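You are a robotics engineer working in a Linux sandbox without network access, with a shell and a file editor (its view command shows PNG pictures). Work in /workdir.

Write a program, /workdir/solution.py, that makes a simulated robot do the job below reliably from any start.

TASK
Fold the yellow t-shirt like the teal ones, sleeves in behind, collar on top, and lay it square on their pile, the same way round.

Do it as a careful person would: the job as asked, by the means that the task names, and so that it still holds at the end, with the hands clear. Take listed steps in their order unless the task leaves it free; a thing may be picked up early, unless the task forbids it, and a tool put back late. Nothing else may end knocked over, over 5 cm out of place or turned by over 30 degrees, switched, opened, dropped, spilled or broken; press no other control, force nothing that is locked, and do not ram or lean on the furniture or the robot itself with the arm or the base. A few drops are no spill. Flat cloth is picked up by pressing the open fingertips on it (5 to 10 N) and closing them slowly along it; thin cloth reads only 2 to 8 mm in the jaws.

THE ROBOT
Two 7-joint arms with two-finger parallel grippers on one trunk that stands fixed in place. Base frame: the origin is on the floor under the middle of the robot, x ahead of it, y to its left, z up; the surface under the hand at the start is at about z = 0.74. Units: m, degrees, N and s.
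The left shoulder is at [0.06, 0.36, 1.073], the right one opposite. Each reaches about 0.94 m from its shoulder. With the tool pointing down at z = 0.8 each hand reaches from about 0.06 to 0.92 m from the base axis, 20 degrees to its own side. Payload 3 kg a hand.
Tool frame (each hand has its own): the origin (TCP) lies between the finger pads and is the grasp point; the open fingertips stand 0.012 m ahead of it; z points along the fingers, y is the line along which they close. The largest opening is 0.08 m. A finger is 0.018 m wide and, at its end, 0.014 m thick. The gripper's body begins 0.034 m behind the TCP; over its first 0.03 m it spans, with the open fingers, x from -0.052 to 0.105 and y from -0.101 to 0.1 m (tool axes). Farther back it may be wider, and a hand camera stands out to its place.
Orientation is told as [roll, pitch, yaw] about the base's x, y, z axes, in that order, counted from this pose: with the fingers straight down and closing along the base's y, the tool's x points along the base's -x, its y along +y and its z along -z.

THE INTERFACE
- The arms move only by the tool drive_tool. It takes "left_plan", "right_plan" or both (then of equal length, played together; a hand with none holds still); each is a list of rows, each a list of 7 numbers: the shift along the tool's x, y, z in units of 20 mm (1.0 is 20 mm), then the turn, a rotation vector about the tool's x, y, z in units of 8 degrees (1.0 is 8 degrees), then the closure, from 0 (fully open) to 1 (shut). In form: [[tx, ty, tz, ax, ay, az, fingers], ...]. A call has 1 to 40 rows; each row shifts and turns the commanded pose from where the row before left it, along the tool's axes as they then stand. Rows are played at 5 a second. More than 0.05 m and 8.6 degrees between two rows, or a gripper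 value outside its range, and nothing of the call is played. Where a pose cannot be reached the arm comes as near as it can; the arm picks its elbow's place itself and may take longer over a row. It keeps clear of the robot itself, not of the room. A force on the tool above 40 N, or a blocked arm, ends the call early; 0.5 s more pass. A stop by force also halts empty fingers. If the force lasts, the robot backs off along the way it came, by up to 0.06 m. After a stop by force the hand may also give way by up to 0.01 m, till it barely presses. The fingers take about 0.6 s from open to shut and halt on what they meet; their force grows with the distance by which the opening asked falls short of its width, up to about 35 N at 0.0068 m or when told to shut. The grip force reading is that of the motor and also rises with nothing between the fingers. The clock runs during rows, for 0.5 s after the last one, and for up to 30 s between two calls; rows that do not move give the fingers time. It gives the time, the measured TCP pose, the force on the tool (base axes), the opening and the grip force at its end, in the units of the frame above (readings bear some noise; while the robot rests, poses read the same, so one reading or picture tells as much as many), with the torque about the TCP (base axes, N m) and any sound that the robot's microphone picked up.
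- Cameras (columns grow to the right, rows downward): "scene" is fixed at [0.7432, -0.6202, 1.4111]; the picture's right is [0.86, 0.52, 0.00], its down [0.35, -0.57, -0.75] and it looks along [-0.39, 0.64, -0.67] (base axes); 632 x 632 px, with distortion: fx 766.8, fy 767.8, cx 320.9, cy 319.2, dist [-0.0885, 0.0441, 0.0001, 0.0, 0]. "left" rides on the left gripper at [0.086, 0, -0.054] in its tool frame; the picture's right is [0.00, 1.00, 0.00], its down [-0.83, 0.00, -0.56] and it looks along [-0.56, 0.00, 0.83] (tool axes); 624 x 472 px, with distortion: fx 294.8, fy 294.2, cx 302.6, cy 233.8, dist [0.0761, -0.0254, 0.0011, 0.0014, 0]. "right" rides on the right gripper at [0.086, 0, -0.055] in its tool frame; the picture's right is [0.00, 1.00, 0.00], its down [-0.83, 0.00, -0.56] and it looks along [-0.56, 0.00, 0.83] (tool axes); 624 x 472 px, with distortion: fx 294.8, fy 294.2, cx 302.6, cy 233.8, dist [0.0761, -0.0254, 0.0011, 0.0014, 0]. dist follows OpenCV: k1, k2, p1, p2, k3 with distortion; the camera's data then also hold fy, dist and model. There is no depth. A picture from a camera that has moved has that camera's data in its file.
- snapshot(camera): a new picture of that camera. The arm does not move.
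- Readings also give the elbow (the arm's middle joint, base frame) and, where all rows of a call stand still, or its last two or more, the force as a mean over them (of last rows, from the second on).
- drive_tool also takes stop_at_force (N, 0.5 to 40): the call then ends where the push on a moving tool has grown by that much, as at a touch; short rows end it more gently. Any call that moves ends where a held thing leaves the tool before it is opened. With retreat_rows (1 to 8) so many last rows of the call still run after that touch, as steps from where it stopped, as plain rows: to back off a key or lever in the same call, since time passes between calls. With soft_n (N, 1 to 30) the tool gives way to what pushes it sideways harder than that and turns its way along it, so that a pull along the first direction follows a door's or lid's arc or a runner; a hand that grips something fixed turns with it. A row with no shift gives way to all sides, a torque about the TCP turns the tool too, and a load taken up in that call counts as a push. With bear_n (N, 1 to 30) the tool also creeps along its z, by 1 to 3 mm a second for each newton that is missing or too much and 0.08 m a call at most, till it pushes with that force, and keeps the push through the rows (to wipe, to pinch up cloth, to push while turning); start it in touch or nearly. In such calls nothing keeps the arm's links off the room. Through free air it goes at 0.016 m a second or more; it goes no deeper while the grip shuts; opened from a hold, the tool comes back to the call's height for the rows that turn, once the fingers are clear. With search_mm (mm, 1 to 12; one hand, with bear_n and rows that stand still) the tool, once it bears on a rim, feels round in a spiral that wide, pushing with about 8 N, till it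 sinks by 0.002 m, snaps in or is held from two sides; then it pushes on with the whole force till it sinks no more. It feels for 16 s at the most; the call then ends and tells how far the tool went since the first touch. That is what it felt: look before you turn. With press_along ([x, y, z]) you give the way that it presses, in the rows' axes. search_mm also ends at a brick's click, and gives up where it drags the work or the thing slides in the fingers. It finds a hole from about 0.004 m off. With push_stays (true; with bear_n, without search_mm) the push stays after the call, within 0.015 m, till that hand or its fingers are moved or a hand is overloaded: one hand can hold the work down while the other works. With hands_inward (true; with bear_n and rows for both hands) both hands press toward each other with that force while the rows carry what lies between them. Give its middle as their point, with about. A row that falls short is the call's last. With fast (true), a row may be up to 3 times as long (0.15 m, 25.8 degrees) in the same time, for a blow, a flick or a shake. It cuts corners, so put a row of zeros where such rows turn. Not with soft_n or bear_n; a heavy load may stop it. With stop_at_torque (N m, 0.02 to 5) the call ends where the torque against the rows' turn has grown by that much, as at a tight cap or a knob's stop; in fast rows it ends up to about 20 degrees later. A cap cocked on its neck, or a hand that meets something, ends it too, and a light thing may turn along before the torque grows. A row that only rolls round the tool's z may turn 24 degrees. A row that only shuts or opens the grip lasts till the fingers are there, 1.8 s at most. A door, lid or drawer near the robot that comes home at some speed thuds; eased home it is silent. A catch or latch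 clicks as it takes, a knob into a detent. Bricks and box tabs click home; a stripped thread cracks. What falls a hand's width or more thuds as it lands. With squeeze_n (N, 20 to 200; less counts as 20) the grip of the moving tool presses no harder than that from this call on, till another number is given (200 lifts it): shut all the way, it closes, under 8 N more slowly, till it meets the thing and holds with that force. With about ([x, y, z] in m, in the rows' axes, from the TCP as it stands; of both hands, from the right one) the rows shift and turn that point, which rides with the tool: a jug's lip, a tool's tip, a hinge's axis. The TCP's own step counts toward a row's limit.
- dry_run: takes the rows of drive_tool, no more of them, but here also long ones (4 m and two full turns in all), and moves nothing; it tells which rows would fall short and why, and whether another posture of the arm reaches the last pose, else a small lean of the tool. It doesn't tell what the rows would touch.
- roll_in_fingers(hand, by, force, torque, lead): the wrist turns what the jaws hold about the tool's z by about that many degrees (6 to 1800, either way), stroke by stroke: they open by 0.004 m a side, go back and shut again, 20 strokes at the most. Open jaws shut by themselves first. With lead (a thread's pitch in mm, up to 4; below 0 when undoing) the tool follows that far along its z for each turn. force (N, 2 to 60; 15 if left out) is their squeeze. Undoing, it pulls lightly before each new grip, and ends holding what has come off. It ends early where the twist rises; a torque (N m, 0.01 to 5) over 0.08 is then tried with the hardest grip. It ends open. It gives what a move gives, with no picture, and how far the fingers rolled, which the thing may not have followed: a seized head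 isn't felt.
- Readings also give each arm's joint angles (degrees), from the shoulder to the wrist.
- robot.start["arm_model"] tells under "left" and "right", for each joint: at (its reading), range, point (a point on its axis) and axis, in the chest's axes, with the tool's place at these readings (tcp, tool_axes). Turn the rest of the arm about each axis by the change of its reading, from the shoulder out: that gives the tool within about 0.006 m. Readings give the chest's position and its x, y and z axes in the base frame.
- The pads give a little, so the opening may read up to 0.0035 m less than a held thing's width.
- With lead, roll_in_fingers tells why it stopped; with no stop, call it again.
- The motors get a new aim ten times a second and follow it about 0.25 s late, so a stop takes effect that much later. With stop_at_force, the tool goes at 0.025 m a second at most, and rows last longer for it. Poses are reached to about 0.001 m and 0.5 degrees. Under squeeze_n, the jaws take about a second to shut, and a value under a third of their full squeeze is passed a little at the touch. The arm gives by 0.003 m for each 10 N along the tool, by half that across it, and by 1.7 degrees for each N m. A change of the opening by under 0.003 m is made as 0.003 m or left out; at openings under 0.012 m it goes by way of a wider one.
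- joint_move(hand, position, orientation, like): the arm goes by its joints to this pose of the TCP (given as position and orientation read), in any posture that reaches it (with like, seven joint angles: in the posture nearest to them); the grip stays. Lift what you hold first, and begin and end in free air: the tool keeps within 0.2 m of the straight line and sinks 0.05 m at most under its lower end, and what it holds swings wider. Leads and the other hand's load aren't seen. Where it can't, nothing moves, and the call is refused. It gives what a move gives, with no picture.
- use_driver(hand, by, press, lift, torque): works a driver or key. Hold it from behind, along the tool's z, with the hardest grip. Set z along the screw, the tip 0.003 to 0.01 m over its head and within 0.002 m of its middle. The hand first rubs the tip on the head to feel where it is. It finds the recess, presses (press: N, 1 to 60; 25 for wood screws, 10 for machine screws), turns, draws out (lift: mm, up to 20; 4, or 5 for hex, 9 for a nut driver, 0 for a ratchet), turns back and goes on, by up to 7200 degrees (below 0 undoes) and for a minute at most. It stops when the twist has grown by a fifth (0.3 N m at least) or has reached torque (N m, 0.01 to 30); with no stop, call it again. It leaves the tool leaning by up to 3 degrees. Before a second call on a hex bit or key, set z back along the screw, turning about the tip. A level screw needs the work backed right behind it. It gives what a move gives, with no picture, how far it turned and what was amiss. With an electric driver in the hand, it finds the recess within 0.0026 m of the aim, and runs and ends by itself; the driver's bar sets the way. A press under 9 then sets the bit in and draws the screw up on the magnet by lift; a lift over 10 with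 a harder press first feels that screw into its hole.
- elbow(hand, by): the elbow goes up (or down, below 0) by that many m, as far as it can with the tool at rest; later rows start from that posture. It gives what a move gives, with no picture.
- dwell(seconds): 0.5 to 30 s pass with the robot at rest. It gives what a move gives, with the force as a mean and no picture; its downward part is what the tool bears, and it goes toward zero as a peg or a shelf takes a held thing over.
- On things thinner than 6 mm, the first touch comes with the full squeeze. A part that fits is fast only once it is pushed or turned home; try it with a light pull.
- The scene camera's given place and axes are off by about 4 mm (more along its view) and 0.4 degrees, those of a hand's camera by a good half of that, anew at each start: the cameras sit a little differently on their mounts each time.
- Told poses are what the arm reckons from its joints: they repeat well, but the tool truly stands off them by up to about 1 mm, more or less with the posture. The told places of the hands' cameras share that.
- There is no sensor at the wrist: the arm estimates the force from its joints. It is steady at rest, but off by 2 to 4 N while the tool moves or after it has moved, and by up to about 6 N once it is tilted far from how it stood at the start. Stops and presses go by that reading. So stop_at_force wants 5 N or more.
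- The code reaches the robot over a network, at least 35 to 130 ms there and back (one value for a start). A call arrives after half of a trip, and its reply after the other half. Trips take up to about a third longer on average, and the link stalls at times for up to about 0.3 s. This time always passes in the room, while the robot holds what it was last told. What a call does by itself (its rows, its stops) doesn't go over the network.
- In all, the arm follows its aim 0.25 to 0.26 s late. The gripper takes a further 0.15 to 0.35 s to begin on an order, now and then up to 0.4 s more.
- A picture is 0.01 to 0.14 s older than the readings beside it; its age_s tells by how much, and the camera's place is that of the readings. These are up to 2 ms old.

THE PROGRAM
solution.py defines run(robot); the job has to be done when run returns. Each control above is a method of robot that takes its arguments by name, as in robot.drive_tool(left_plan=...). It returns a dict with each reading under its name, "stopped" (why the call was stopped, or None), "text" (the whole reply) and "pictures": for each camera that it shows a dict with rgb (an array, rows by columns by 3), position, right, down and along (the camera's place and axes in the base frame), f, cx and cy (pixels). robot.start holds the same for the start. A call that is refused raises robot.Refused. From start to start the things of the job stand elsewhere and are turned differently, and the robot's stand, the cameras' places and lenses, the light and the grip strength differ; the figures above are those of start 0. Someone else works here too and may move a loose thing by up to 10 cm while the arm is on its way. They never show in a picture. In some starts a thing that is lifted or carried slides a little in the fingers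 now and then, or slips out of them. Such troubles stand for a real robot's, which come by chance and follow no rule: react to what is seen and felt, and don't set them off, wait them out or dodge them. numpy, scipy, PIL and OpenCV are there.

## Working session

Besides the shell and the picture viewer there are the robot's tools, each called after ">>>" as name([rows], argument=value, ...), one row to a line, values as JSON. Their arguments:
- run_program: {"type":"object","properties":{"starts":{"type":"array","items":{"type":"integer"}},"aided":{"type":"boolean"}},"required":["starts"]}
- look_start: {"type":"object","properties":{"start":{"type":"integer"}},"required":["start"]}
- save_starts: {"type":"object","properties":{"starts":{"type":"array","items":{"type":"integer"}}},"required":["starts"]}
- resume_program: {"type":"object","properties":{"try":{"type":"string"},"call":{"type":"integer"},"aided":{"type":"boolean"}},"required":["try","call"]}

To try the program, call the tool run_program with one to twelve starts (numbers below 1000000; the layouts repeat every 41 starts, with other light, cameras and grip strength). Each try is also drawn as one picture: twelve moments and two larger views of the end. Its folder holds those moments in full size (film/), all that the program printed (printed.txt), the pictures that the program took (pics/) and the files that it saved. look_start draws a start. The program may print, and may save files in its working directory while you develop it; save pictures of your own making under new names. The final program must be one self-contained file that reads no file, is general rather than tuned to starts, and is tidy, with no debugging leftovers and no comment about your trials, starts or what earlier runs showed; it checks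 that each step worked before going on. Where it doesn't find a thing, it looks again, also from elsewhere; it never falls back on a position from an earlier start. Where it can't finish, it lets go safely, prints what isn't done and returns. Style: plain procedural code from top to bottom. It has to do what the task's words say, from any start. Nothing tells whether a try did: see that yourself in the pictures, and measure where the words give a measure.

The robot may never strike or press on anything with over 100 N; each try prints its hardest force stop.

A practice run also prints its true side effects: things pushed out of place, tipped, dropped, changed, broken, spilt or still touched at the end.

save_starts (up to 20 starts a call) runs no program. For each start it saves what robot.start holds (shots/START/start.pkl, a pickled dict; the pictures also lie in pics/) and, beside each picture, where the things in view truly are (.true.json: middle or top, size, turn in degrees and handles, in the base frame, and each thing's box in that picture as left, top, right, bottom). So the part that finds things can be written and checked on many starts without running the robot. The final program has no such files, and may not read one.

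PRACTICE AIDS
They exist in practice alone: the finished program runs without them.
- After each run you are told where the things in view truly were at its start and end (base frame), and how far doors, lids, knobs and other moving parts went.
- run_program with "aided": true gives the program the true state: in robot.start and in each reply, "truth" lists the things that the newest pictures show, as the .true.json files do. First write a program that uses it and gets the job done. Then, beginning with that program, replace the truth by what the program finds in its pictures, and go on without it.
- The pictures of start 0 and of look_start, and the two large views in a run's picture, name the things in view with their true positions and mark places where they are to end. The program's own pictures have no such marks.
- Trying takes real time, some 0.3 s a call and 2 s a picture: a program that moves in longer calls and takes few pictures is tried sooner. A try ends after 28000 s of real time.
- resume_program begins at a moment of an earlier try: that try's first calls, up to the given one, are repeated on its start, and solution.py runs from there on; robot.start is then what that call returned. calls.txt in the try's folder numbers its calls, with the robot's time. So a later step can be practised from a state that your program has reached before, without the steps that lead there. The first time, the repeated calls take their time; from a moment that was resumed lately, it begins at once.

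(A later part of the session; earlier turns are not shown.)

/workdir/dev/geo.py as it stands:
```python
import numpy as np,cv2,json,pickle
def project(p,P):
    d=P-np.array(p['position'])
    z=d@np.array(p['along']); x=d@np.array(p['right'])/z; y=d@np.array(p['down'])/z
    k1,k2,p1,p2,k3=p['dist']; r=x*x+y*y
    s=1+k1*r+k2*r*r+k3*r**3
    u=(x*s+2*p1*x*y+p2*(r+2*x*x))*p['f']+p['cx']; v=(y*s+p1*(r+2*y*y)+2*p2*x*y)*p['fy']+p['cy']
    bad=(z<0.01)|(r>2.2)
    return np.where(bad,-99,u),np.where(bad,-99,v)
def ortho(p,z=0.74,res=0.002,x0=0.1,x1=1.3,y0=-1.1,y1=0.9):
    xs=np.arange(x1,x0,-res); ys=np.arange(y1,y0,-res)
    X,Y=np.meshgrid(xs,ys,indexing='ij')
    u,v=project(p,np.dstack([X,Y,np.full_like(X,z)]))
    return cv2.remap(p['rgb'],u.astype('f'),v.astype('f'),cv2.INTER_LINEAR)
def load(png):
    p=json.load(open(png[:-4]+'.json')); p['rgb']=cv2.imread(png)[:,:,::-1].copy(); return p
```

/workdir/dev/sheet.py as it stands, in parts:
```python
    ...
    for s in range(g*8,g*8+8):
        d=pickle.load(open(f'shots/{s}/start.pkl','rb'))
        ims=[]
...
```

>>> run_program(starts=[0], aided=true)

```text
start 0: the program ran to its end; ended at 24 s after 13 calls; force stops 0; side effects: child tee is still touched; picture: runs/004_start0/film.png
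truly, at the start (base frame, m): yellow t-shirt middle [0.632, -0.176, 0.766], its own corners (two of the hem, then the upper outer ends) [[0.649, -0.185, 0.741], [0.623, -0.123, 0.741], [0.606, -0.084, 0.745], [0.688, -0.257, 0.741]], the middle of its top edge [0.647, -0.061, 0.741], 24% lying open; folded t-shirt middle [0.696, -0.6, 0.771], turned -63.0 degrees; folded t-shirt middle [0.703, -0.595, 0.75], turned -65.0 degrees
truly, at the end (base frame, m): yellow t-shirt middle [0.575, -0.142, 1.134], its own corners (two of the hem, then the upper outer ends) [[0.566, -0.207, 1.085], [0.529, -0.093, 0.93], [0.619, -0.143, 0.919], [0.577, -0.158, 1.331]], the middle of its top edge [0.627, -0.156, 1.131], 11% lying open
.1, 0.11]
right_width: 0.0057
right_grip_force: 25.4
right_joint angles: [4.9, 45.6, 3.7, 100.7, -4.2, 33.9, 10.9]
right_elbow: [0.3418, -0.3302, 1.2349]
right joints allow a turn about the tool's z of: [140.0, -250.0]
chest position: [-0.0002, 0.0002, 1.0729]
chest axes: [[1.0, 0.0, 0.0001], [0.0, 1.0, -0.0001], [-0.0001, 0.0001, 1.0]]
snap 2.6449661254882812 None ['stopped', 'text', 'taken', 'truth', 'pictures'] [{'name': 'yellow t-shirt', 'centre': [0.636, -0.185, 0.763], 'corners': [[0.528, -0.126, 0.745], [0.556, -0.246, 0.769], [0.721, -0.273, 0.747], [0.641, -0.047, 0.747]], 'top_z': 0.808, 'own_corners': [[0.649, -0.185, 0.741], [0.623, -0.124, 0.741], [0.609, -0.086, 0.747], [0.684, -0.27, 0.742]], 'lies_open': 0.24, 'neck': [0.665, -0.087, 0.742]}, {'name': 'folded t-shirt', 'centre': [0.703, -0.595, 0.75], 'size': [0.189, 0.229, 0.021], 'yaw': -65.0, 'tilt': 0, 'foot_top_z': [0.738, 0.762]}, {'name': 'folded t-shirt', 'centre': [0.696, -0.6, 0.771], 'size': [0.189, 0.229, 0.021], 'yaw': -63.0, 'tilt': 0, 'foot_top_z': [0.761, 0.782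]}]
real 27.9 sim 4.3 None [] [0.5502, 0.4, 1.15] [0.0, -50.0, -89.9] 0.0801 [0.4, -1.4, 0.9] [0.598, -0.1505, 1.3469] [0.1, -0.1, 0.1] 0.0057 [0.7, -0.2, 0.6]
snap 2.9807422161102295 None ['stopped', 'text', 'taken', 'truth', 'pictures'] [{'name': 'yellow t-shirt', 'centre': [0.578, -0.148, 1.134], 'corners': [[0.503, -0.165, 1.038], [0.603, -0.209, 1.014], [0.646, -0.094, 1.042], [0.498, -0.099, 0.98]], 'top_z': 1.363, 'own_corners': [[0.568, -0.213, 1.086], [0.54, -0.101, 0.928], [0.625, -0.161, 0.92], [0.577, -0.158, 1.331]], 'lies_open': 0.1, 'neck': [0.629, -0.163, 1.132]}]
snap 1.7018427848815918 None ['stopped', 'text', 'taken', 'truth', 'pictures'] [{'name': 'yellow t-shirt', 'centre': [0.576, -0.145, 1.134], 'corners': [[0.493, -0.095, 0.982], [0.501, -0.161, 1.039], [0.656, -0.149, 1.084], [0.645, -0.088, 1.043]], 'top_z': 1.363, 'own_corners': [[0.567, -0.209, 1.085], [0.535, -0.095, 0.929], [0.621, -0.152, 0.919], [0.577, -0.158, 1.331]], 'lies_open': 0.1, 'neck': [0.628, -0.16, 1.132]}]
snap 2.1235952377319336 None ['stopped', 'text', 'taken', 'truth', 'pictures'] [{'name': 'yellow t-shirt', 'centre': [0.575, -0.143, 1.134], 'corners': [[0.49, -0.092, 0.983], [0.499, -0.159, 1.039], [0.601, -0.2, 1.012], [0.643, -0.084, 1.043]], 'top_z': 1.363, 'own_corners': [[0.566, -0.207, 1.085], [0.531, -0.093, 0.93], [0.619, -0.145, 0.919], [0.577, -0.158, 1.331]], 'lies_open': 0.1, 'neck': [0.627, -0.157, 1.131]}]
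```

```bash
cd /workdir; ls -R runs/004_start0; cut -c1-260 runs/004_start0/printed.txt; cat runs/004_start0/calls.txt | cut -c1-200
```

```text
runs/004_start0:
calls.txt
film
film.png
pics
printed.txt
solution.py

runs/004_start0/film:
00_0s.png
01_0s.png
02_6s.png
03_6s.png
04_6s.png
05_20s.png
06_20s.png
07_24s.png
08_24s.png
09_24s.png
10_24s.png
11_24s.png

runs/004_start0/pics:
000_left.json
000_left.png
000_right.json
000_right.png
000_scene.json
000_scene.png
002_left.json
002_left.png
003_right.json
003_right.png
005_right.json
005_right.png
011_right.json
011_right.png
013_left.json
013_left.png
014_right.json
014_right.png
015_scene.json
015_scene.png
/workdir/runs/004_start0 1220 True ['Refused', 'start']
real 2.0 sim 2.4 None [] [0.4998, 0.0992, 1.2498] [0.2, 29.9, 0.0] 0.0801 [-0.5, -1.6, -0.9] [0.5996, -0.3016, 1.0501] [0.2, 29.7, -0.1] 0.0801 [1.5, 0.3, 0.4]
time_s: 2.4
left_position: [0.4998, 0.0992, 1.2498]
left_orientation: [0.2, 29.9, 0.0]
left_wrist_force: [-0.5, -1.6, -0.9]
left_torque: [-0.12, -0.19, -0.07]
left_width: 0.0801
left_grip_force: 0.1
left_joint angles: [22.8, 11.7, 2.3, 75.3, 13.4, 119.8, 29.0]
left_elbow: [0.1922, 0.3012, 1.3659]
right_position: [0.5996, -0.3016, 1.0501]
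right_orientation: [0.2, 29.7, -0.1]
right_wrist_force: [1.5, 0.3, 0.4]
right_torque: [0.07, 0.31, -0.14]
right_width: 0.0801
right_grip_force: 0.0
right_joint angles: [-0.1, 19.3, 6.0, 93.4, 1.3, 97.0, 6.1]
right_elbow: [0.242, -0.3519, 1.344]
left joints allow a turn about the tool's z of: [240.0, -90.0]
right joints allow a turn about the tool's z of: [120.0, -220.0]
chest position: [-0.0001, 0.0002, 1.0729]
chest axes: [[1.0, 0.0, 0.0], [0.0, 1.0, -0.0001], [0.0, 0.0001, 1.0]]
snap 1.296341896057129 None ['stopped', 'text', 'taken', 'truth', 'pictures'] [{'name': 'yellow t-shirt', 'centre': [0.632, -0.176, 0.766], 'corners': [[0.526, -0.126, 0.745], [0.56, -0.245, 0.771], [0.719, -0.279, 0.747], [0.68, -0.071, 0.748]], 'top_z': 0.81
snap 0.9594812393188477 None ['stopped', 'text', 'taken', 'truth', 'pictures'] [{'name': 'yellow t-shirt', 'centre': [0.632, -0.176, 0.766], 'corners': [[0.526, -0.126, 0.745], [0.56, -0.245, 0.771], [0.719, -0.279, 0.747], [0.68, -0.071, 0.748]], 'top_z': 0.8
real 1.4 sim 1.7 None [] [0.4994, 0.099, 1.2501] [0.2, 29.9, 0.0] 0.0801 [0.8, -1.9, -0.3] [0.6589, -0.1793, 0.9493] [-0.2, 30.2, -0.2] 0.0801 [0.7, 1.3, -0.2]
snap 1.0860700607299805 None ['stopped', 'text', 'taken', 'truth', 'pictures'] [{'name': 'yellow t-shirt', 'centre': [0.632, -0.176, 0.766], 'corners': [[0.526, -0.126, 0.745], [0.56, -0.245, 0.771], [0.719, -0.279, 0.747], [0.68, -0.071, 0.748]], 'top_z': 0.8
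real 4.6 sim 2.2 None [] [0.4992, 0.0986, 1.2503] [0.2, 29.9, 0.0] 0.0801 [-0.3, -1.5, -0.2] [0.7057, -0.2642, 0.7996] [-0.1, 0.2, 0.3] 0.0801 [0.0, -1.4, 1.0]
real 15.5 sim 2.9 stopped in row 2 (right hand): the force on the tool changed by as much as was asked; the commanded pose now lies on the row's line, as far along as the tool got [] [0.4992, 0.0987, 1.2503] [0.2, 29.9, 0.0] 0.0801 [-0.7, -1.7, 0.1] [0.706, -0
time_s: 9.2
left_position: [0.4992, 0.0987, 1.2503]
left_orientation: [0.2, 29.9, 0.0]
left_wrist_force: [-0.7, -1.7, 0.1]
left_torque: [-0.08, -0.24, -0.14]
left_width: 0.0801
left_grip_force: 0.0
left_joint angles: [22.8, 11.7, 2.3, 75.4, 13.4, 119.8, 29.1]
left_elbow: [0.1922, 0.3012, 1.3659]
right_position: [0.706, -0.2641, 0.7558]
right_orientation: [0.1, 0.2, 0.3]
right_wrist_force: [-0.6, -1.7, 3.6]
right_torque: [0.33, -0.06, 0.15]
right_width: 0.0801
right_grip_force: 0.1
right_joint angles: [4.9, 45.5, 3.6, 100.6, -4.4, 34.1, 10.8]
right_elbow: [0.342, -0.3303, 1.236]
right joints allow a turn about the tool's z of: [140.0, -250.0]
chest position: [-0.0002, 0.0001, 1.0729]
chest axes: [[1.0, 0.0, 0.0001], [0.0, 1.0, 0.0], [-0.0001, 0.0, 1.0]]
stopped in row 2 (right hand): the force on the tool changed by as much as was asked; the commanded pose now lies on the row's line, as far along as the tool got
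real 71.3 sim 10.5 None [] [0.4991, 0.0987, 1.2504] [0.2, 29.9, 0.0] 0.0801 [-0.8, -1.8, 0.2] [0.7061, -0.2637, 0.7555] [0.2, 0.1, 0.1] 0.0057 [-0.4, 0.1, 6.9]
time_s: 19.7
left_position: [0.4991, 0.0987, 1.2504]
left_orientation: [0.2, 29.9, 0.0]
left_wrist_force: [-0.8, -1.8, 0.2]
left_mean force: [-0.75, -1.66, 0.17]
left_torque: [-0.08, -0.24, -0.15]
left_width: 0.0801
left_grip_force: 0.0
left_joint angles: [22.8, 11.7, 2.3, 75.4, 13.4, 119.8, 29.1]
left_elbow: [0.1922, 0.3012, 1.3659]
right_position: [0.7061, -0.2637, 0.7555]
right_orientation: [0.2, 0.1, 0.1]
right_wrist_force: [-0.4, 0.1, 6.9]
right_mean force: [-0.34, -0.64, 6.79]
right_torque: [0.13, -0.1, 0.11]
right_width: 0.0057
right_grip_force: 25.4
right_joint angles: [4.9, 45.6, 3.7, 100.7, -4.2, 33.9, 10.9]
right_elbow: [0.3418, -0.3302, 1.2349]
right joints allow a turn about the tool's z of: [140.0, -250.0]
chest position: [-0.0002, 0.0002, 1.0729]
chest axes: [[1.0, 0.0, 0.0001], [0.0, 1.0, -0.0001], [-0.0001, 0.0001, 1.0]]
snap 2.6449661254882812 None ['stopped', 'text', 'taken', 'truth', 'pictures'] [{'name': 'yellow t-shirt', 'centre': [0.636, -0.185, 0.763], 'corners': [[0.528, -0.126, 0.745], [0.556, -0.246, 0.769], [0.721, -0.273, 0.747], [0.641, -0.047, 0.747]], 'top_z': 0
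real 27.9 sim 4.3 None [] [0.5502, 0.4, 1.15] [0.0, -50.0, -89.9] 0.0801 [0.4, -1.4, 0.9] [0.598, -0.1505, 1.3469] [0.1, -0.1, 0.1] 0.0057 [0.7, -0.2, 0.6]
snap 2.9807422161102295 None ['stopped', 'text', 'taken', 'truth', 'pictures'] [{'name': 'yellow t-shirt', 'centre': [0.578, -0.148, 1.134], 'corners': [[0.503, -0.165, 1.038], [0.603, -0.209, 1.014], [0.646, -0.094, 1.042], [0.498, -0.099, 0.98]], 'top_z': 1.
snap 1.7018427848815918 None ['stopped', 'text', 'taken', 'truth', 'pictures'] [{'name': 'yellow t-shirt', 'centre': [0.576, -0.145, 1.134], 'corners': [[0.493, -0.095, 0.982], [0.501, -0.161, 1.039], [0.656, -0.149, 1.084], [0.645, -0.088, 1.043]], 'top_z': 1
snap 2.1235952377319336 None ['stopped', 'text', 'taken', 'truth', 'pictures'] [{'name': 'yellow t-shirt', 'centre': [0.575, -0.143, 1.134], 'corners': [[0.49, -0.092, 0.983], [0.499, -0.159, 1.039], [0.601, -0.2, 1.012], [0.643, -0.084, 1.043]], 'top_z': 1.36
1 2.4 s drive_tool
2 2.5 s snapshot
3 2.6 s snapshot
4 4.1 s drive_tool
5 4.2 s snapshot
6 6.3 s drive_tool
7 9.2 s drive_tool
8 19.7 s drive_tool
9 19.8 s snapshot
10 24.0 s drive_tool
11 24.1 s snapshot
12 24.2 s snapshot
13 24.3 s snapshot
```

View /workdir/runs/004_start0/film.png

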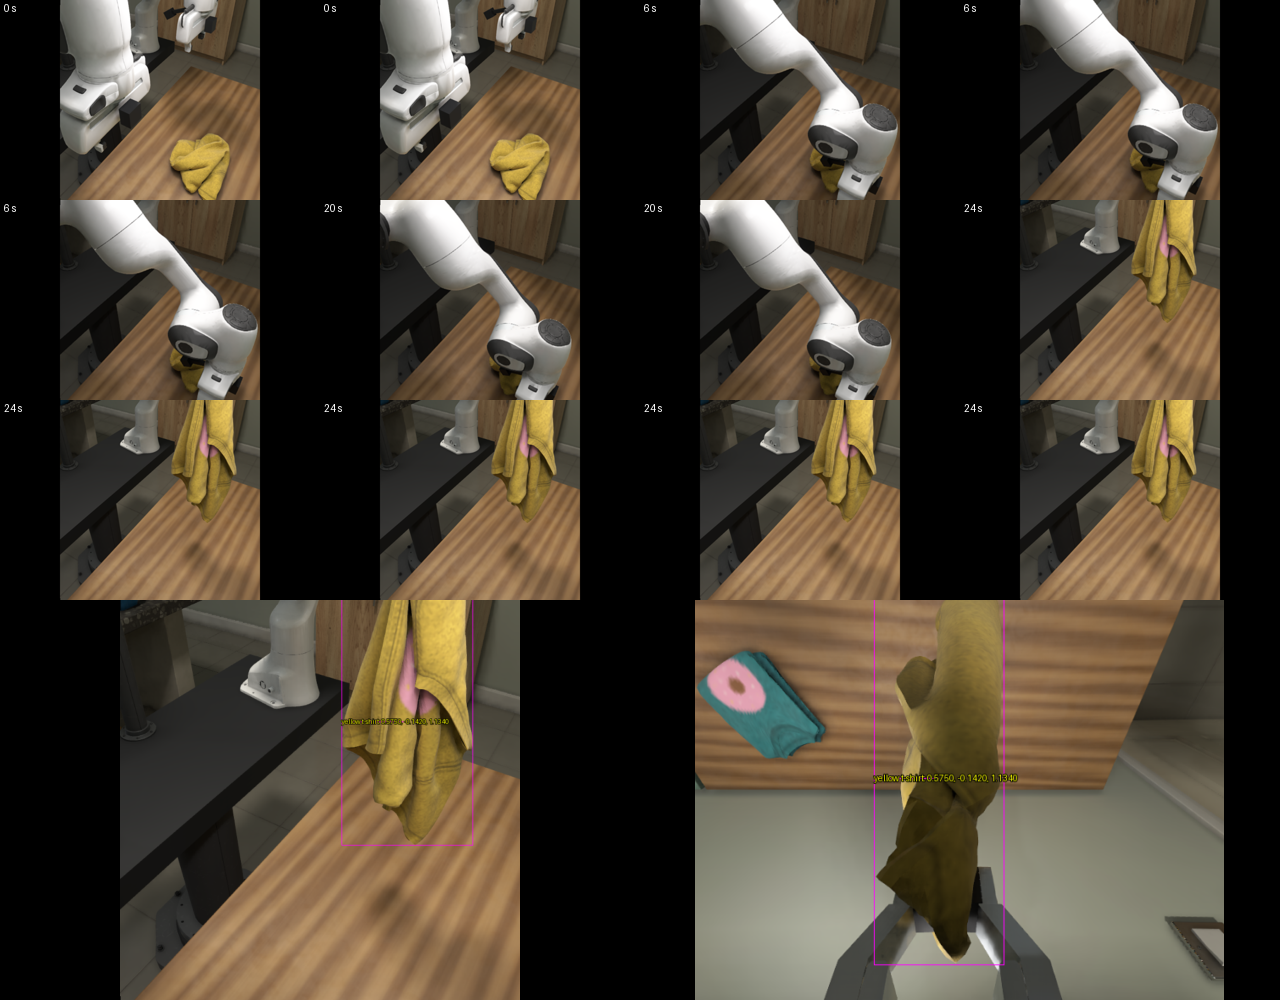

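```bash
cd /workdir && cat > dev/mont.py <<'E'
import sys,cv2,numpy as np,os
out=sys.argv[1]; cols=int(sys.argv[2]); h=int(sys.argv[3]); fs=sys.argv[4:]
ims=[]
for f in fs:
    im=cv2.imread(f); im=cv2.resize(im,(int(im.shape[1]*h/im.shape[0]),h),interpolation=cv2.INTER_AREA if h<im.shape[0] else cv2.INTER_CUBIC)
    cv2.putText(im,os.path.basename(f)[:-4],(4,14),0,.45,(255,255,255),1); ims.append(im)
w=max(i.shape[1] for i in ims)
ims=[np.pad(i,((0,0),(0,w-i.shape[1]),(0,0))) for i in ims]
while len(ims)%cols: ims.append(np.zeros_like(ims[0]))
cv2.imwrite(out,np.vstack([np.hstack(ims[i:i+cols]) for i in range(0,len(ims),cols)]))
E
python3 dev/mont.py dev/o.png 3 472 runs/004_start0/pics/0{02,03,05,11,13,15}*.png
```

```text
(no output)
```

View /workdir/dev/o.png

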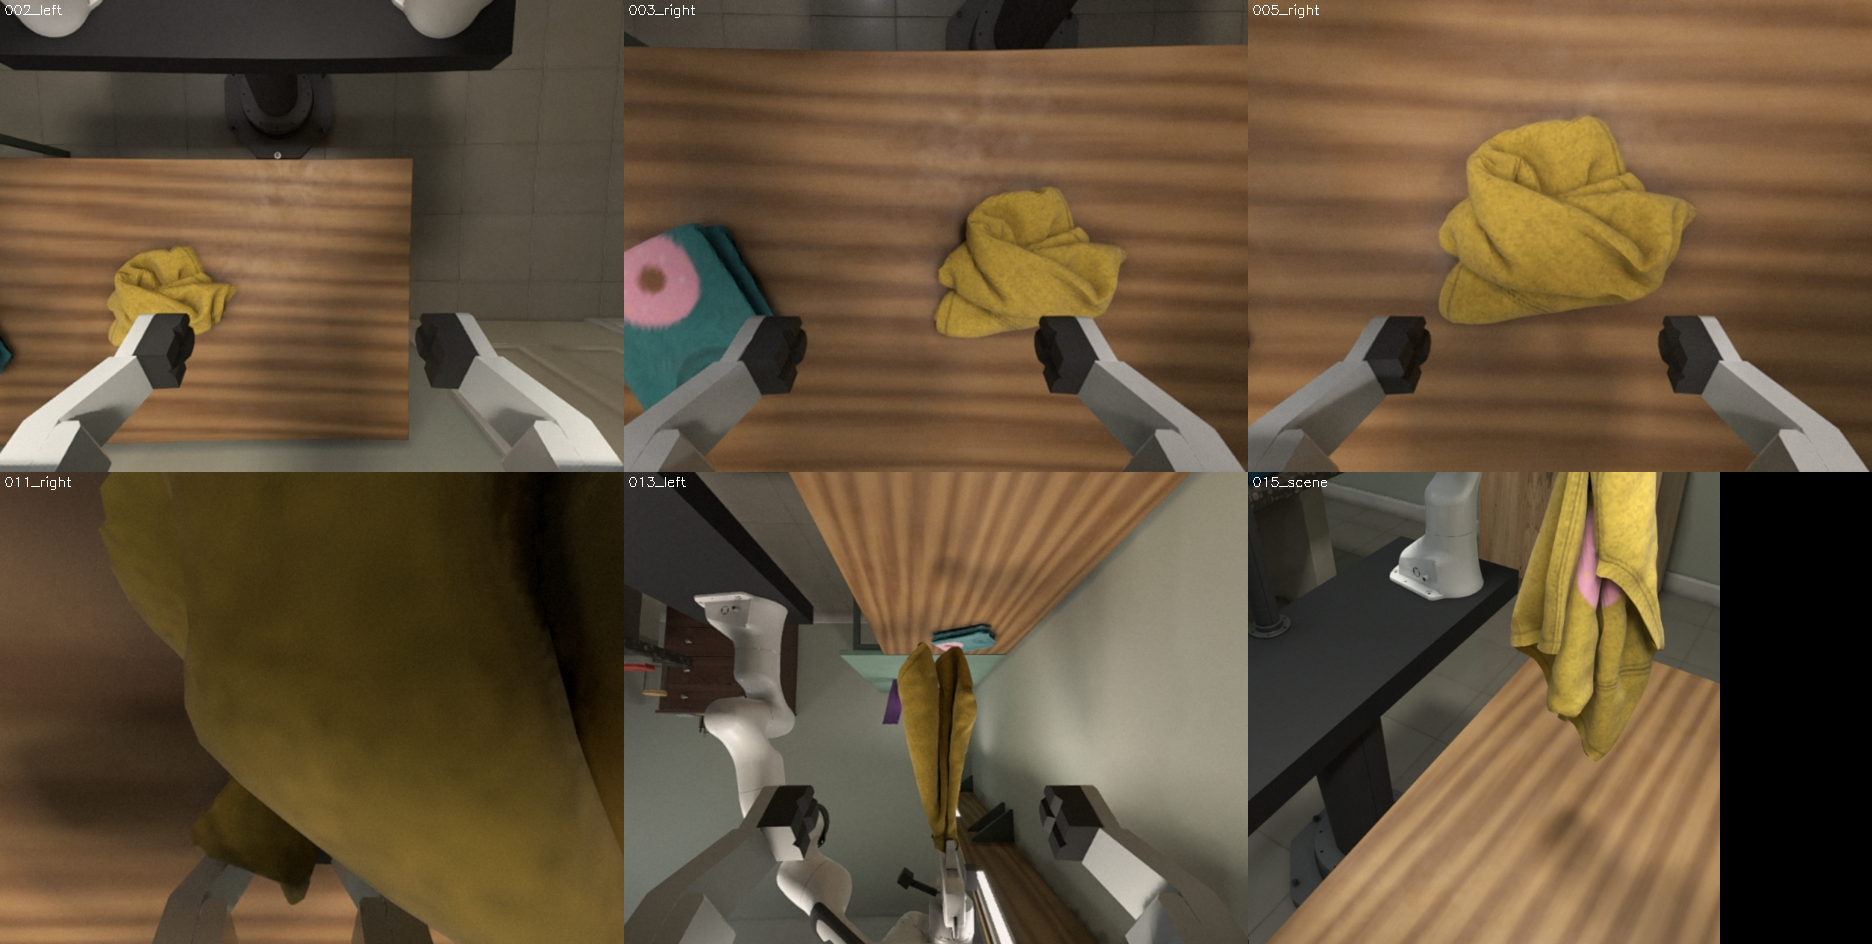

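```bash
cd /workdir && cat > dev/t.py <<'E'
import sys; sys.path.insert(0,'dev')
from geo import *
p=load('runs/004_start0/pics/013_left.png')
im=cv2.resize(p['rgb'][250:472,290:560],None,fx=4,fy=4,interpolation=cv2.INTER_CUBIC)
cv2.imwrite('dev/o.png',np.clip(im[:,:,::-1]*1.6,0,255).astype('u1'))
def ray(p,u,v):
    K=np.array([[p['f'],0,p['cx']],[0,p['fy'],p['cy']],[0,0,1]])
    x,y=cv2.undistortPoints(np.array([[[u,v]]],float),K,np.array(p['dist']))[0,0]
    return np.array(p['along'])+x*np.array(p['right'])+y*np.array(p['down'])
print(p['position'])
for u,v in [(525,471),(440,390),(375,320),(360,471),(345,400),(560,0),(380,145)]:
    r=ray(p,u,v); print(u,v,r, r[2]/r[0], np.array(p['position'])+r*(0.95-p['position'][0])/r[0])
E
python3 dev/t.py; python3 -c "import mujoco; print(mujoco.__version__)"; lscpu | head -20
```

```text
[0.5504, 0.4975, 1.1203]
525 471 [ 0.71228438 -1.0723674   0.65682169] 0.9221340596896268 [ 0.95       -0.10411085  1.48878477]
440 390 [ 0.45032271 -1.04710636  0.40992455] 0.9102906591365741 [ 0.95       -0.43166412  1.48405215]
375 320 [ 0.24197966 -1.02430604  0.18687023] 0.7722559605464984 [ 0.95       -1.19401697  1.42889348]
360 471 [ 0.18592538 -1.07324139  0.6693236 ] 3.5999582541032145 [ 0.95       -1.80916338  2.55884332]
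345 400 [ 0.13958994 -1.05070528  0.44767375] 3.2070631940606646 [ 0.95       -2.51032301  2.40184245]
560 0 [ 0.82411398 -0.91934374 -0.85136856] -1.0330713755114274 [0.95       0.05172457 0.70748468]
380 145 [ 0.25856739 -0.96492124 -0.39822392] -1.5401165195054443 [ 0.95       -0.99372641  0.50486944]
3.10.0bash: lscpu: command not found
```

View /workdir/dev/o.png

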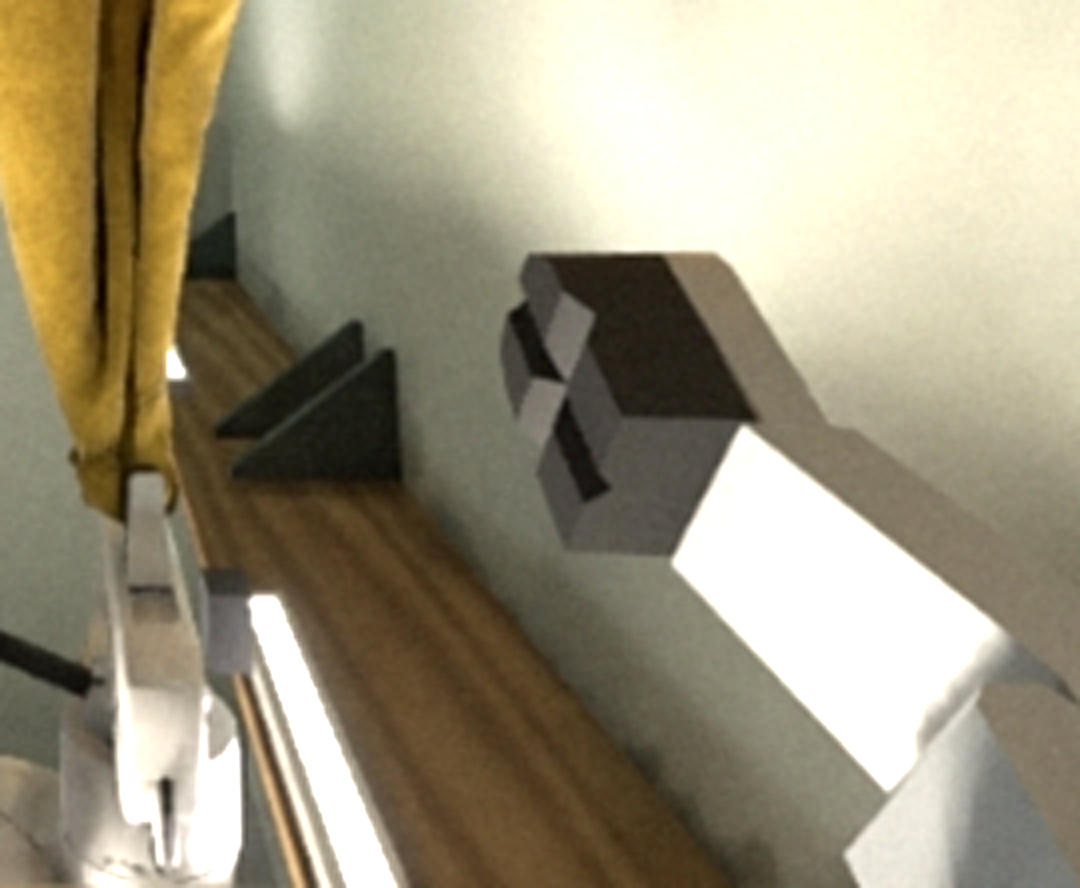

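```bash
cd /workdir && cat > dev/t.py <<'E'
import sys; sys.path.insert(0,'dev')
from geo import *
H=np.zeros((600,800))
for s in range(40):
    d=pickle.load(open(f'shots/{s}/start.pkl','rb'))
    out=[]
    for c in ['left','right']:
        im=cv2.GaussianBlur(d['pictures'][c]['rgb'].astype('f'),(0,0),0.8)+4
        a=np.log(im[...,1]/im[...,0]); b=np.log(im[...,2]/im[...,1])
        H+=np.histogram2d(b.ravel(),a.ravel(),bins=(600,800),range=((-2,1),(-1.2,1.47)))[0]
        y=(b<-0.75)&(a>-0.28); w=(a<-0.22)&(b<-0.25)&(b>-0.7)
        out.append('Y %.2f %.2f W %.2f %.2f'%(np.median(a[y]) if y.any() else 0,np.median(b[y]) if y.any() else 0,np.median(a[w]),np.median(b[w])))
    if s%3==2 or s==25: print(s,out)
im=cv2.applyColorMap(np.clip(np.log1p(H)*28,0,255).astype('u1'),cv2.COLORMAP_JET)
for a in np.arange(-1,1.4,.25): x=int((a+1.2)/2.67*800); cv2.line(im,(x,0),(x,600),(90,90,90)); cv2.putText(im,'%.2f'%a,(x,595),0,.4,(255,255,255))
for b in np.arange(-2,1,.25): y=int((b+2)/3*600); cv2.line(im,(0,y),(800,y),(90,90,90)); cv2.putText(im,'%.2f'%b,(0,y),0,.4,(255,255,255))
cv2.imwrite('dev/o.png',im)
E
python3 dev/t.py
cat > dev/kin.py <<'E'
import numpy as np,pickle
from scipy.spatial.transform import Rotation as Rot
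from scipy.optimize import least_squares
M=pickle.load(open('/workdir/shots/0/start.pkl','rb'))['arm_model']
R0=np.diag([-1.,1,-1])
def ori(r=0,p=0,y=0): return Rot.from_euler('xyz',[r,p,y],degrees=True).as_matrix()@R0
def fk(h,q):
    m=M[h]; R=np.eye(3); t=np.zeros(3); pts=[]
    for i in range(7):
        p=np.array(m['point'][i]); pts.append(R@p+t)
        Ri=Rot.from_rotvec(np.radians(q[i]-m['at'][i])*np.array(m['axis'][i])).as_matrix()
        t=t+R@(p-Ri@p); R=R@Ri
    return R@np.array(m['tcp'])+t+[0,0,1.073],R@np.array(m['tool_axes']).T,np.array(pts)+[0,0,1.073]
def ik(h,p,R,q0=None):
    m=M[h]; lo,hi=np.array(m['range']).T; q0=np.array(m['at'] if q0 is None else q0)
    def f(q):
        pp,RR,_=fk(h,q); return np.r_[(pp-p)*100,Rot.from_matrix(R.T@RR).as_rotvec()*20,(q-q0)*1e-4,q[2]*3e-4]
    s=least_squares(f,np.clip(q0,lo+1,hi-1),bounds=(lo,hi)); return s.x,np.linalg.norm(s.fun[:6])
E
```

```text
2 ['Y -0.14 -0.79 W -0.24 -0.36', 'Y -0.14 -0.80 W -0.24 -0.37']
5 ['Y -0.18 -0.81 W -0.29 -0.36', 'Y -0.12 -0.79 W -0.23 -0.37']
8 ['Y -0.20 -0.79 W -0.27 -0.34', 'Y -0.17 -0.78 W -0.24 -0.33']
11 ['Y -0.20 -0.85 W -0.29 -0.40', 'Y -0.19 -0.84 W -0.28 -0.39']
14 ['Y -0.12 -0.84 W -0.24 -0.43', 'Y -0.18 -0.85 W -0.26 -0.39']
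17 ['Y -0.18 -0.87 W -0.28 -0.46', 'Y -0.19 -0.83 W -0.26 -0.36']
20 ['Y -0.20 -0.85 W -0.29 -0.40', 'Y -0.21 -0.87 W -0.30 -0.39']
23 ['Y -0.20 -0.81 W -0.28 -0.35', 'Y -0.18 -0.81 W -0.27 -0.35']
25 ['Y -0.20 -0.84 W -0.27 -0.37', 'Y -0.19 -0.81 W -0.26 -0.37']
26 ['Y -0.24 -0.92 W -0.34 -0.46', 'Y -0.23 -0.85 W -0.31 -0.39']
29 ['Y -0.17 -0.82 W -0.26 -0.38', 'Y -0.18 -0.82 W -0.25 -0.34']
32 ['Y -0.20 -0.78 W -0.28 -0.32', 'Y -0.18 -0.79 W -0.26 -0.35']
35 ['Y -0.22 -0.83 W -0.31 -0.38', 'Y -0.14 -0.80 W -0.24 -0.37']
38 ['Y -0.20 -0.83 W -0.28 -0.39', 'Y -0.19 -0.82 W -0.27 -0.35']
```

View /workdir/dev/o.png

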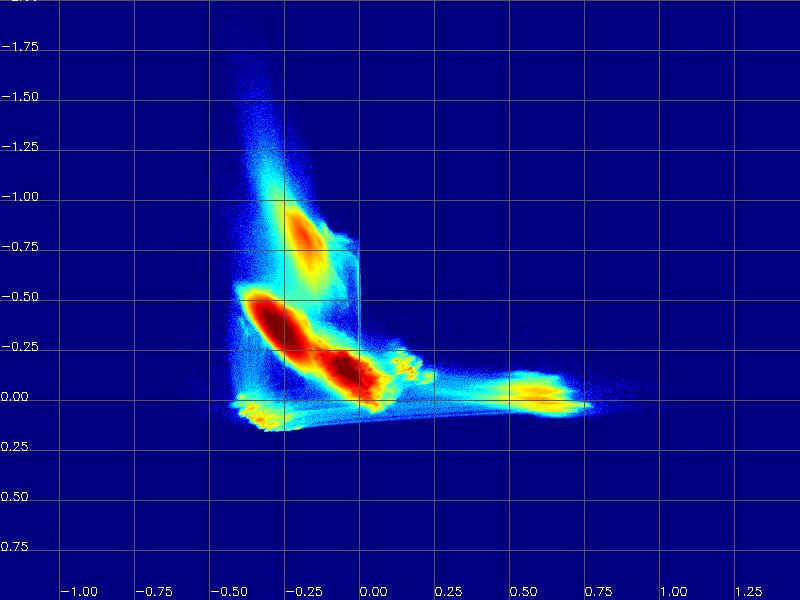

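```bash
cd /workdir && cat > dev/lib.py <<'E'
import time, os, pickle
import numpy as np, cv2
from scipy import ndimage
from scipy.spatial.transform import Rotation as Rot
HANDS=('left','right')
R0=np.diag([-1.,1,-1])
TABLE_Z=0.74
RES=0.002; X1=1.2; Y1=0.8; NX=520; NY=900
GX,GY=np.meshgrid(X1-RES*np.arange(NX),Y1-RES*np.arange(NY),indexing='ij')
S={}
T0=time.time()
def ori(r=0,p=0,y=0): return Rot.from_euler('xyz',[r,p,y],degrees=True).as_matrix()@R0
def init(robot):
    S['robot']=robot; r=robot.start
    if 'left_position' not in r: r=robot.dwell(seconds=0.5)
    S['r']=r; S['truth']=robot.start.get('truth')
    S['g']={h:(1. if r[h+'_grip_force']>5 else float(np.clip(1-r[h+'_width']/.08,0,1))) for h in HANDS}
    print('wall clock',time.strftime('%X'))
def pose(h): return np.array(S['r'][h+'_position']), ori(*S['r'][h+'_orientation'])
def call(**k):
    t=time.time(); t0=S['r']['time_s']
    S['r']=r=S['robot'].drive_tool(**k)
    n=len(k.get('left_plan',k.get('right_plan')))
    print('  t=%.1f rows %d real %.1f sim %.1f'%(r['time_s'],n,time.time()-t,r['time_s']-t0),*['%s %s %s w%.4f F%s'%(h[0],r[h+'_position'],r[h+'_orientation'],r[h+'_width'],r[h+'_wrist_force']) for h in HANDS if h+'_plan' in k],r['stopped'] or '',flush=True)
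    extra=[l for l in r['text'].split('\n') if not l.startswith(('left_','right_','chest','time_s','left joints','right joints','stopped'))]
    if extra: print('   EXTRA',extra)
    return r
def go(paths,step=0.048,turn=8.4,**opts):
    """paths: hand -> list of (pos,R,closure)"""
    cur={h:pose(h) for h in paths}; rows={h:[] for h in paths}
    for i in range(len(next(iter(paths.values())))):
        n=1
        for h in paths:
            p,R,g=paths[h][i]
            n=max(n,int(np.ceil(np.linalg.norm(np.array(p)-cur[h][0])/step)),int(np.ceil(np.degrees(Rot.from_matrix(cur[h][1].T@R).magnitude())/turn)))
        for h in paths:
            p,R,g=paths[h][i]; p0,Ra=cur[h]; rv=Rot.from_matrix(Ra.T@R).as_rotvec()/n
            for j in range(n):
                rows[h].append([*map(float,Ra.T@(np.array(p)-p0)/n/0.02),*map(float,np.degrees(rv)/8),float(g)])
                Ra=Ra@Rot.from_rotvec(rv).as_matrix()
            cur[h]=(np.array(p,float),R); S['g'][h]=g
    n=len(next(iter(rows.values())))
    for i in range(0,n,40):
        r=call(**{h+'_plan':rows[h][i:i+40] for h in paths},**opts)
        if r['stopped']: return False
    return True
def quick(paths): return go(paths,step=0.09,turn=18,fast=True)
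def snap(c):
    r=S['robot'].snapshot(camera=c)
    if r.get('truth'):
        S['truth']=r['truth']; t=tee()
        if t: print('  truth',t['own_corners'],t['neck'],t['lies_open'],t['top_z'],{k:v for k,v in t.items() if k not in('own_corners','neck','lies_open','top_z','name','box')})
    return r['pictures'][c]
def tee():
    t=[t for t in S['truth'] or [] if t['name'].startswith('yel')]
    if t: S['tee']=t[0]
    return t[0] if t else None
def project(p,P):
    d=P-np.array(p['position'])
    z=d@np.array(p['along']); x=d@np.array(p['right'])/z; y=d@np.array(p['down'])/z
    k1,k2,p1,p2,k3=p['dist']; r=x*x+y*y
    s=1+k1*r+k2*r*r+k3*r**3
    u=(x*s+2*p1*x*y+p2*(r+2*x*x))*p['f']+p['cx']; v=(y*s+p1*(r+2*y*y)+2*p2*x*y)*p['fy']+p['cy']
    bad=(z<0.01)|(r>2.2)
    return np.where(bad,-99,u).astype('f'),np.where(bad,-99,v).astype('f')
def ortho(p,z=TABLE_Z):
    return cv2.remap(p['rgb'],*project(p,np.dstack([GX,GY,np.full_like(GX,z)])),cv2.INTER_LINEAR)
def classes(im):
    f=np.log(cv2.GaussianBlur(im.astype('f'),(0,0),0.7)+4); a=f[...,1]-f[...,0]; b=f[...,2]-f[...,1]
    yellow=(1.1*a-b>0.31)&(b<-0.38); pink=(a-b<-0.17)&(b>-0.2); teal=(a>0.36)
    wood=(a<-0.15)&(b<-0.2)&~yellow
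    return yellow,pink,teal,wood
def biggest(m):
    l,n=ndimage.label(ndimage.binary_opening(m,iterations=1))
    return l==1+np.argmax(np.bincount(l.ravel())[1:]) if n else m&False
def pinch(spots,opening=0.05,press=7,mode=0,lift=0.02):
    g=1-opening/.08; zc=TABLE_Z+0.015
    quick({h:[([*xy,zc+0.07],R,g),([*xy,zc+lift],R,g)] for h,(xy,R) in spots.items()})
    if mode==0: rows=[[0,0,0,0,0,0,g]]*7+[[0,0,0,0,0,0,(1+g)/2],[0,0,0,0,0,0,1.]]
    if mode==1: rows=[[0,0,0,0,0,0,g]]*7+[[0,0,0,0,0,0,1.]]
    if mode==2: rows=[[0,0,0,0,0,0,g]]*7+[[0.02*(-1)**i,0,0,0,0,0,float(c)] for i,c in enumerate(np.linspace(g,1,7)[1:])]+[[0,0,0,0,0,0,1.]]*2
    call(**{h+'_plan':rows for h in spots},bear_n=press)
    for h in spots: S['g'][h]=1.
E
cat > solution.py <<'E'
import sys; sys.path.insert(0,'/workdir/dev')
from lib import *
def run(robot):
    init(robot); st=int(os.getcwd().split('start')[-1]); tee()
    quick({'left':[([0.45,0.15,1.2],ori(0,24,0),0)],'right':[([0.45,-0.3,1.2],ori(0,24,0),0)]})
    y,p,t,w=classes(ortho(snap('left'))); w=biggest(w)
    near=np.percentile(GX[w],0.3); left=np.percentile(GY[w],99.7)
    snap('right'); print(near,left)
    yc=left-0.38
    T=S['tee']; c=np.array(T['own_corners'][3][:2]); d=c-T['centre'][:2]; d/=np.linalg.norm(d)
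    pinch({'right':(c+[0.012,0],ori(0,0,np.degrees(np.arctan2(d[1],d[0]))))},mode=st%3)
    x=near+0.17
    go({'right':[([x,yc-0.05,1.0],ori(0,0,0),1),([x,yc+0.12,1.25],ori(0,0,0),1)],'left':[([0.4,0.5,1.2],ori(0,24,0),0)]*2})
    snap('right')
    go({'right':[([x,yc+0.12,1.15],ori(0,0,0),1),([x,yc-0.25,0.82],ori(0,0,0),1),([x,yc-0.3,0.78],ori(0,0,0),1)]})
    quick({'left':[([x,yc+0.05,1.1],ori(0,24,0),0)]})
    snap('left')
    T=S['tee']; c=np.array(T['own_corners'][2][:2])
    pinch({'left':(c+[0,-0.012],ori(0,0,-70))},mode=st%3)
    go({'left':[([c[0],c[1],0.85],ori(0,0,-70),1),([x,yc+0.17,1.15],ori(0,0,-70),1)],'right':[([x,yc-0.25,0.85],ori(0,0,0),1),([x,yc-0.17,1.15],ori(0,0,0),1)]})
    snap('left');snap('scene')
    go({'left':[([x,yc+0.24,1.15],ori(0,0,-70),1)],'right':[([x,yc-0.24,1.15],ori(0,0,0),1)]},stop_at_force=5)
    snap('left');snap('scene')
    hw=(pose('left')[0][1]-pose('right')[0][1])/2-0.006
    path=[(near+0.36,1.11),(near+0.34,1.03),(near+0.10,0.80),(near+0.05,0.77)]
    go({'left':[([a,yc+hw,z],ori(0,0,-70),1) for a,z in path],'right':[([a,yc-hw,z],ori(0,0,0),1) for a,z in path]})
    go({h:[(*pose(h),0.4),(pose(h)[0]+[0,0,0.09],pose(h)[1],0.4)] for h in HANDS})
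    quick({'left':[([x,yc,1.15],ori(0,24,0),0)],'right':[([x,yc-0.3,1.15],ori(0,24,0),0)]})
    snap('left');snap('right');snap('scene')
    print('wall clock',time.strftime('%X'))
E
```

```text
(no output)
```

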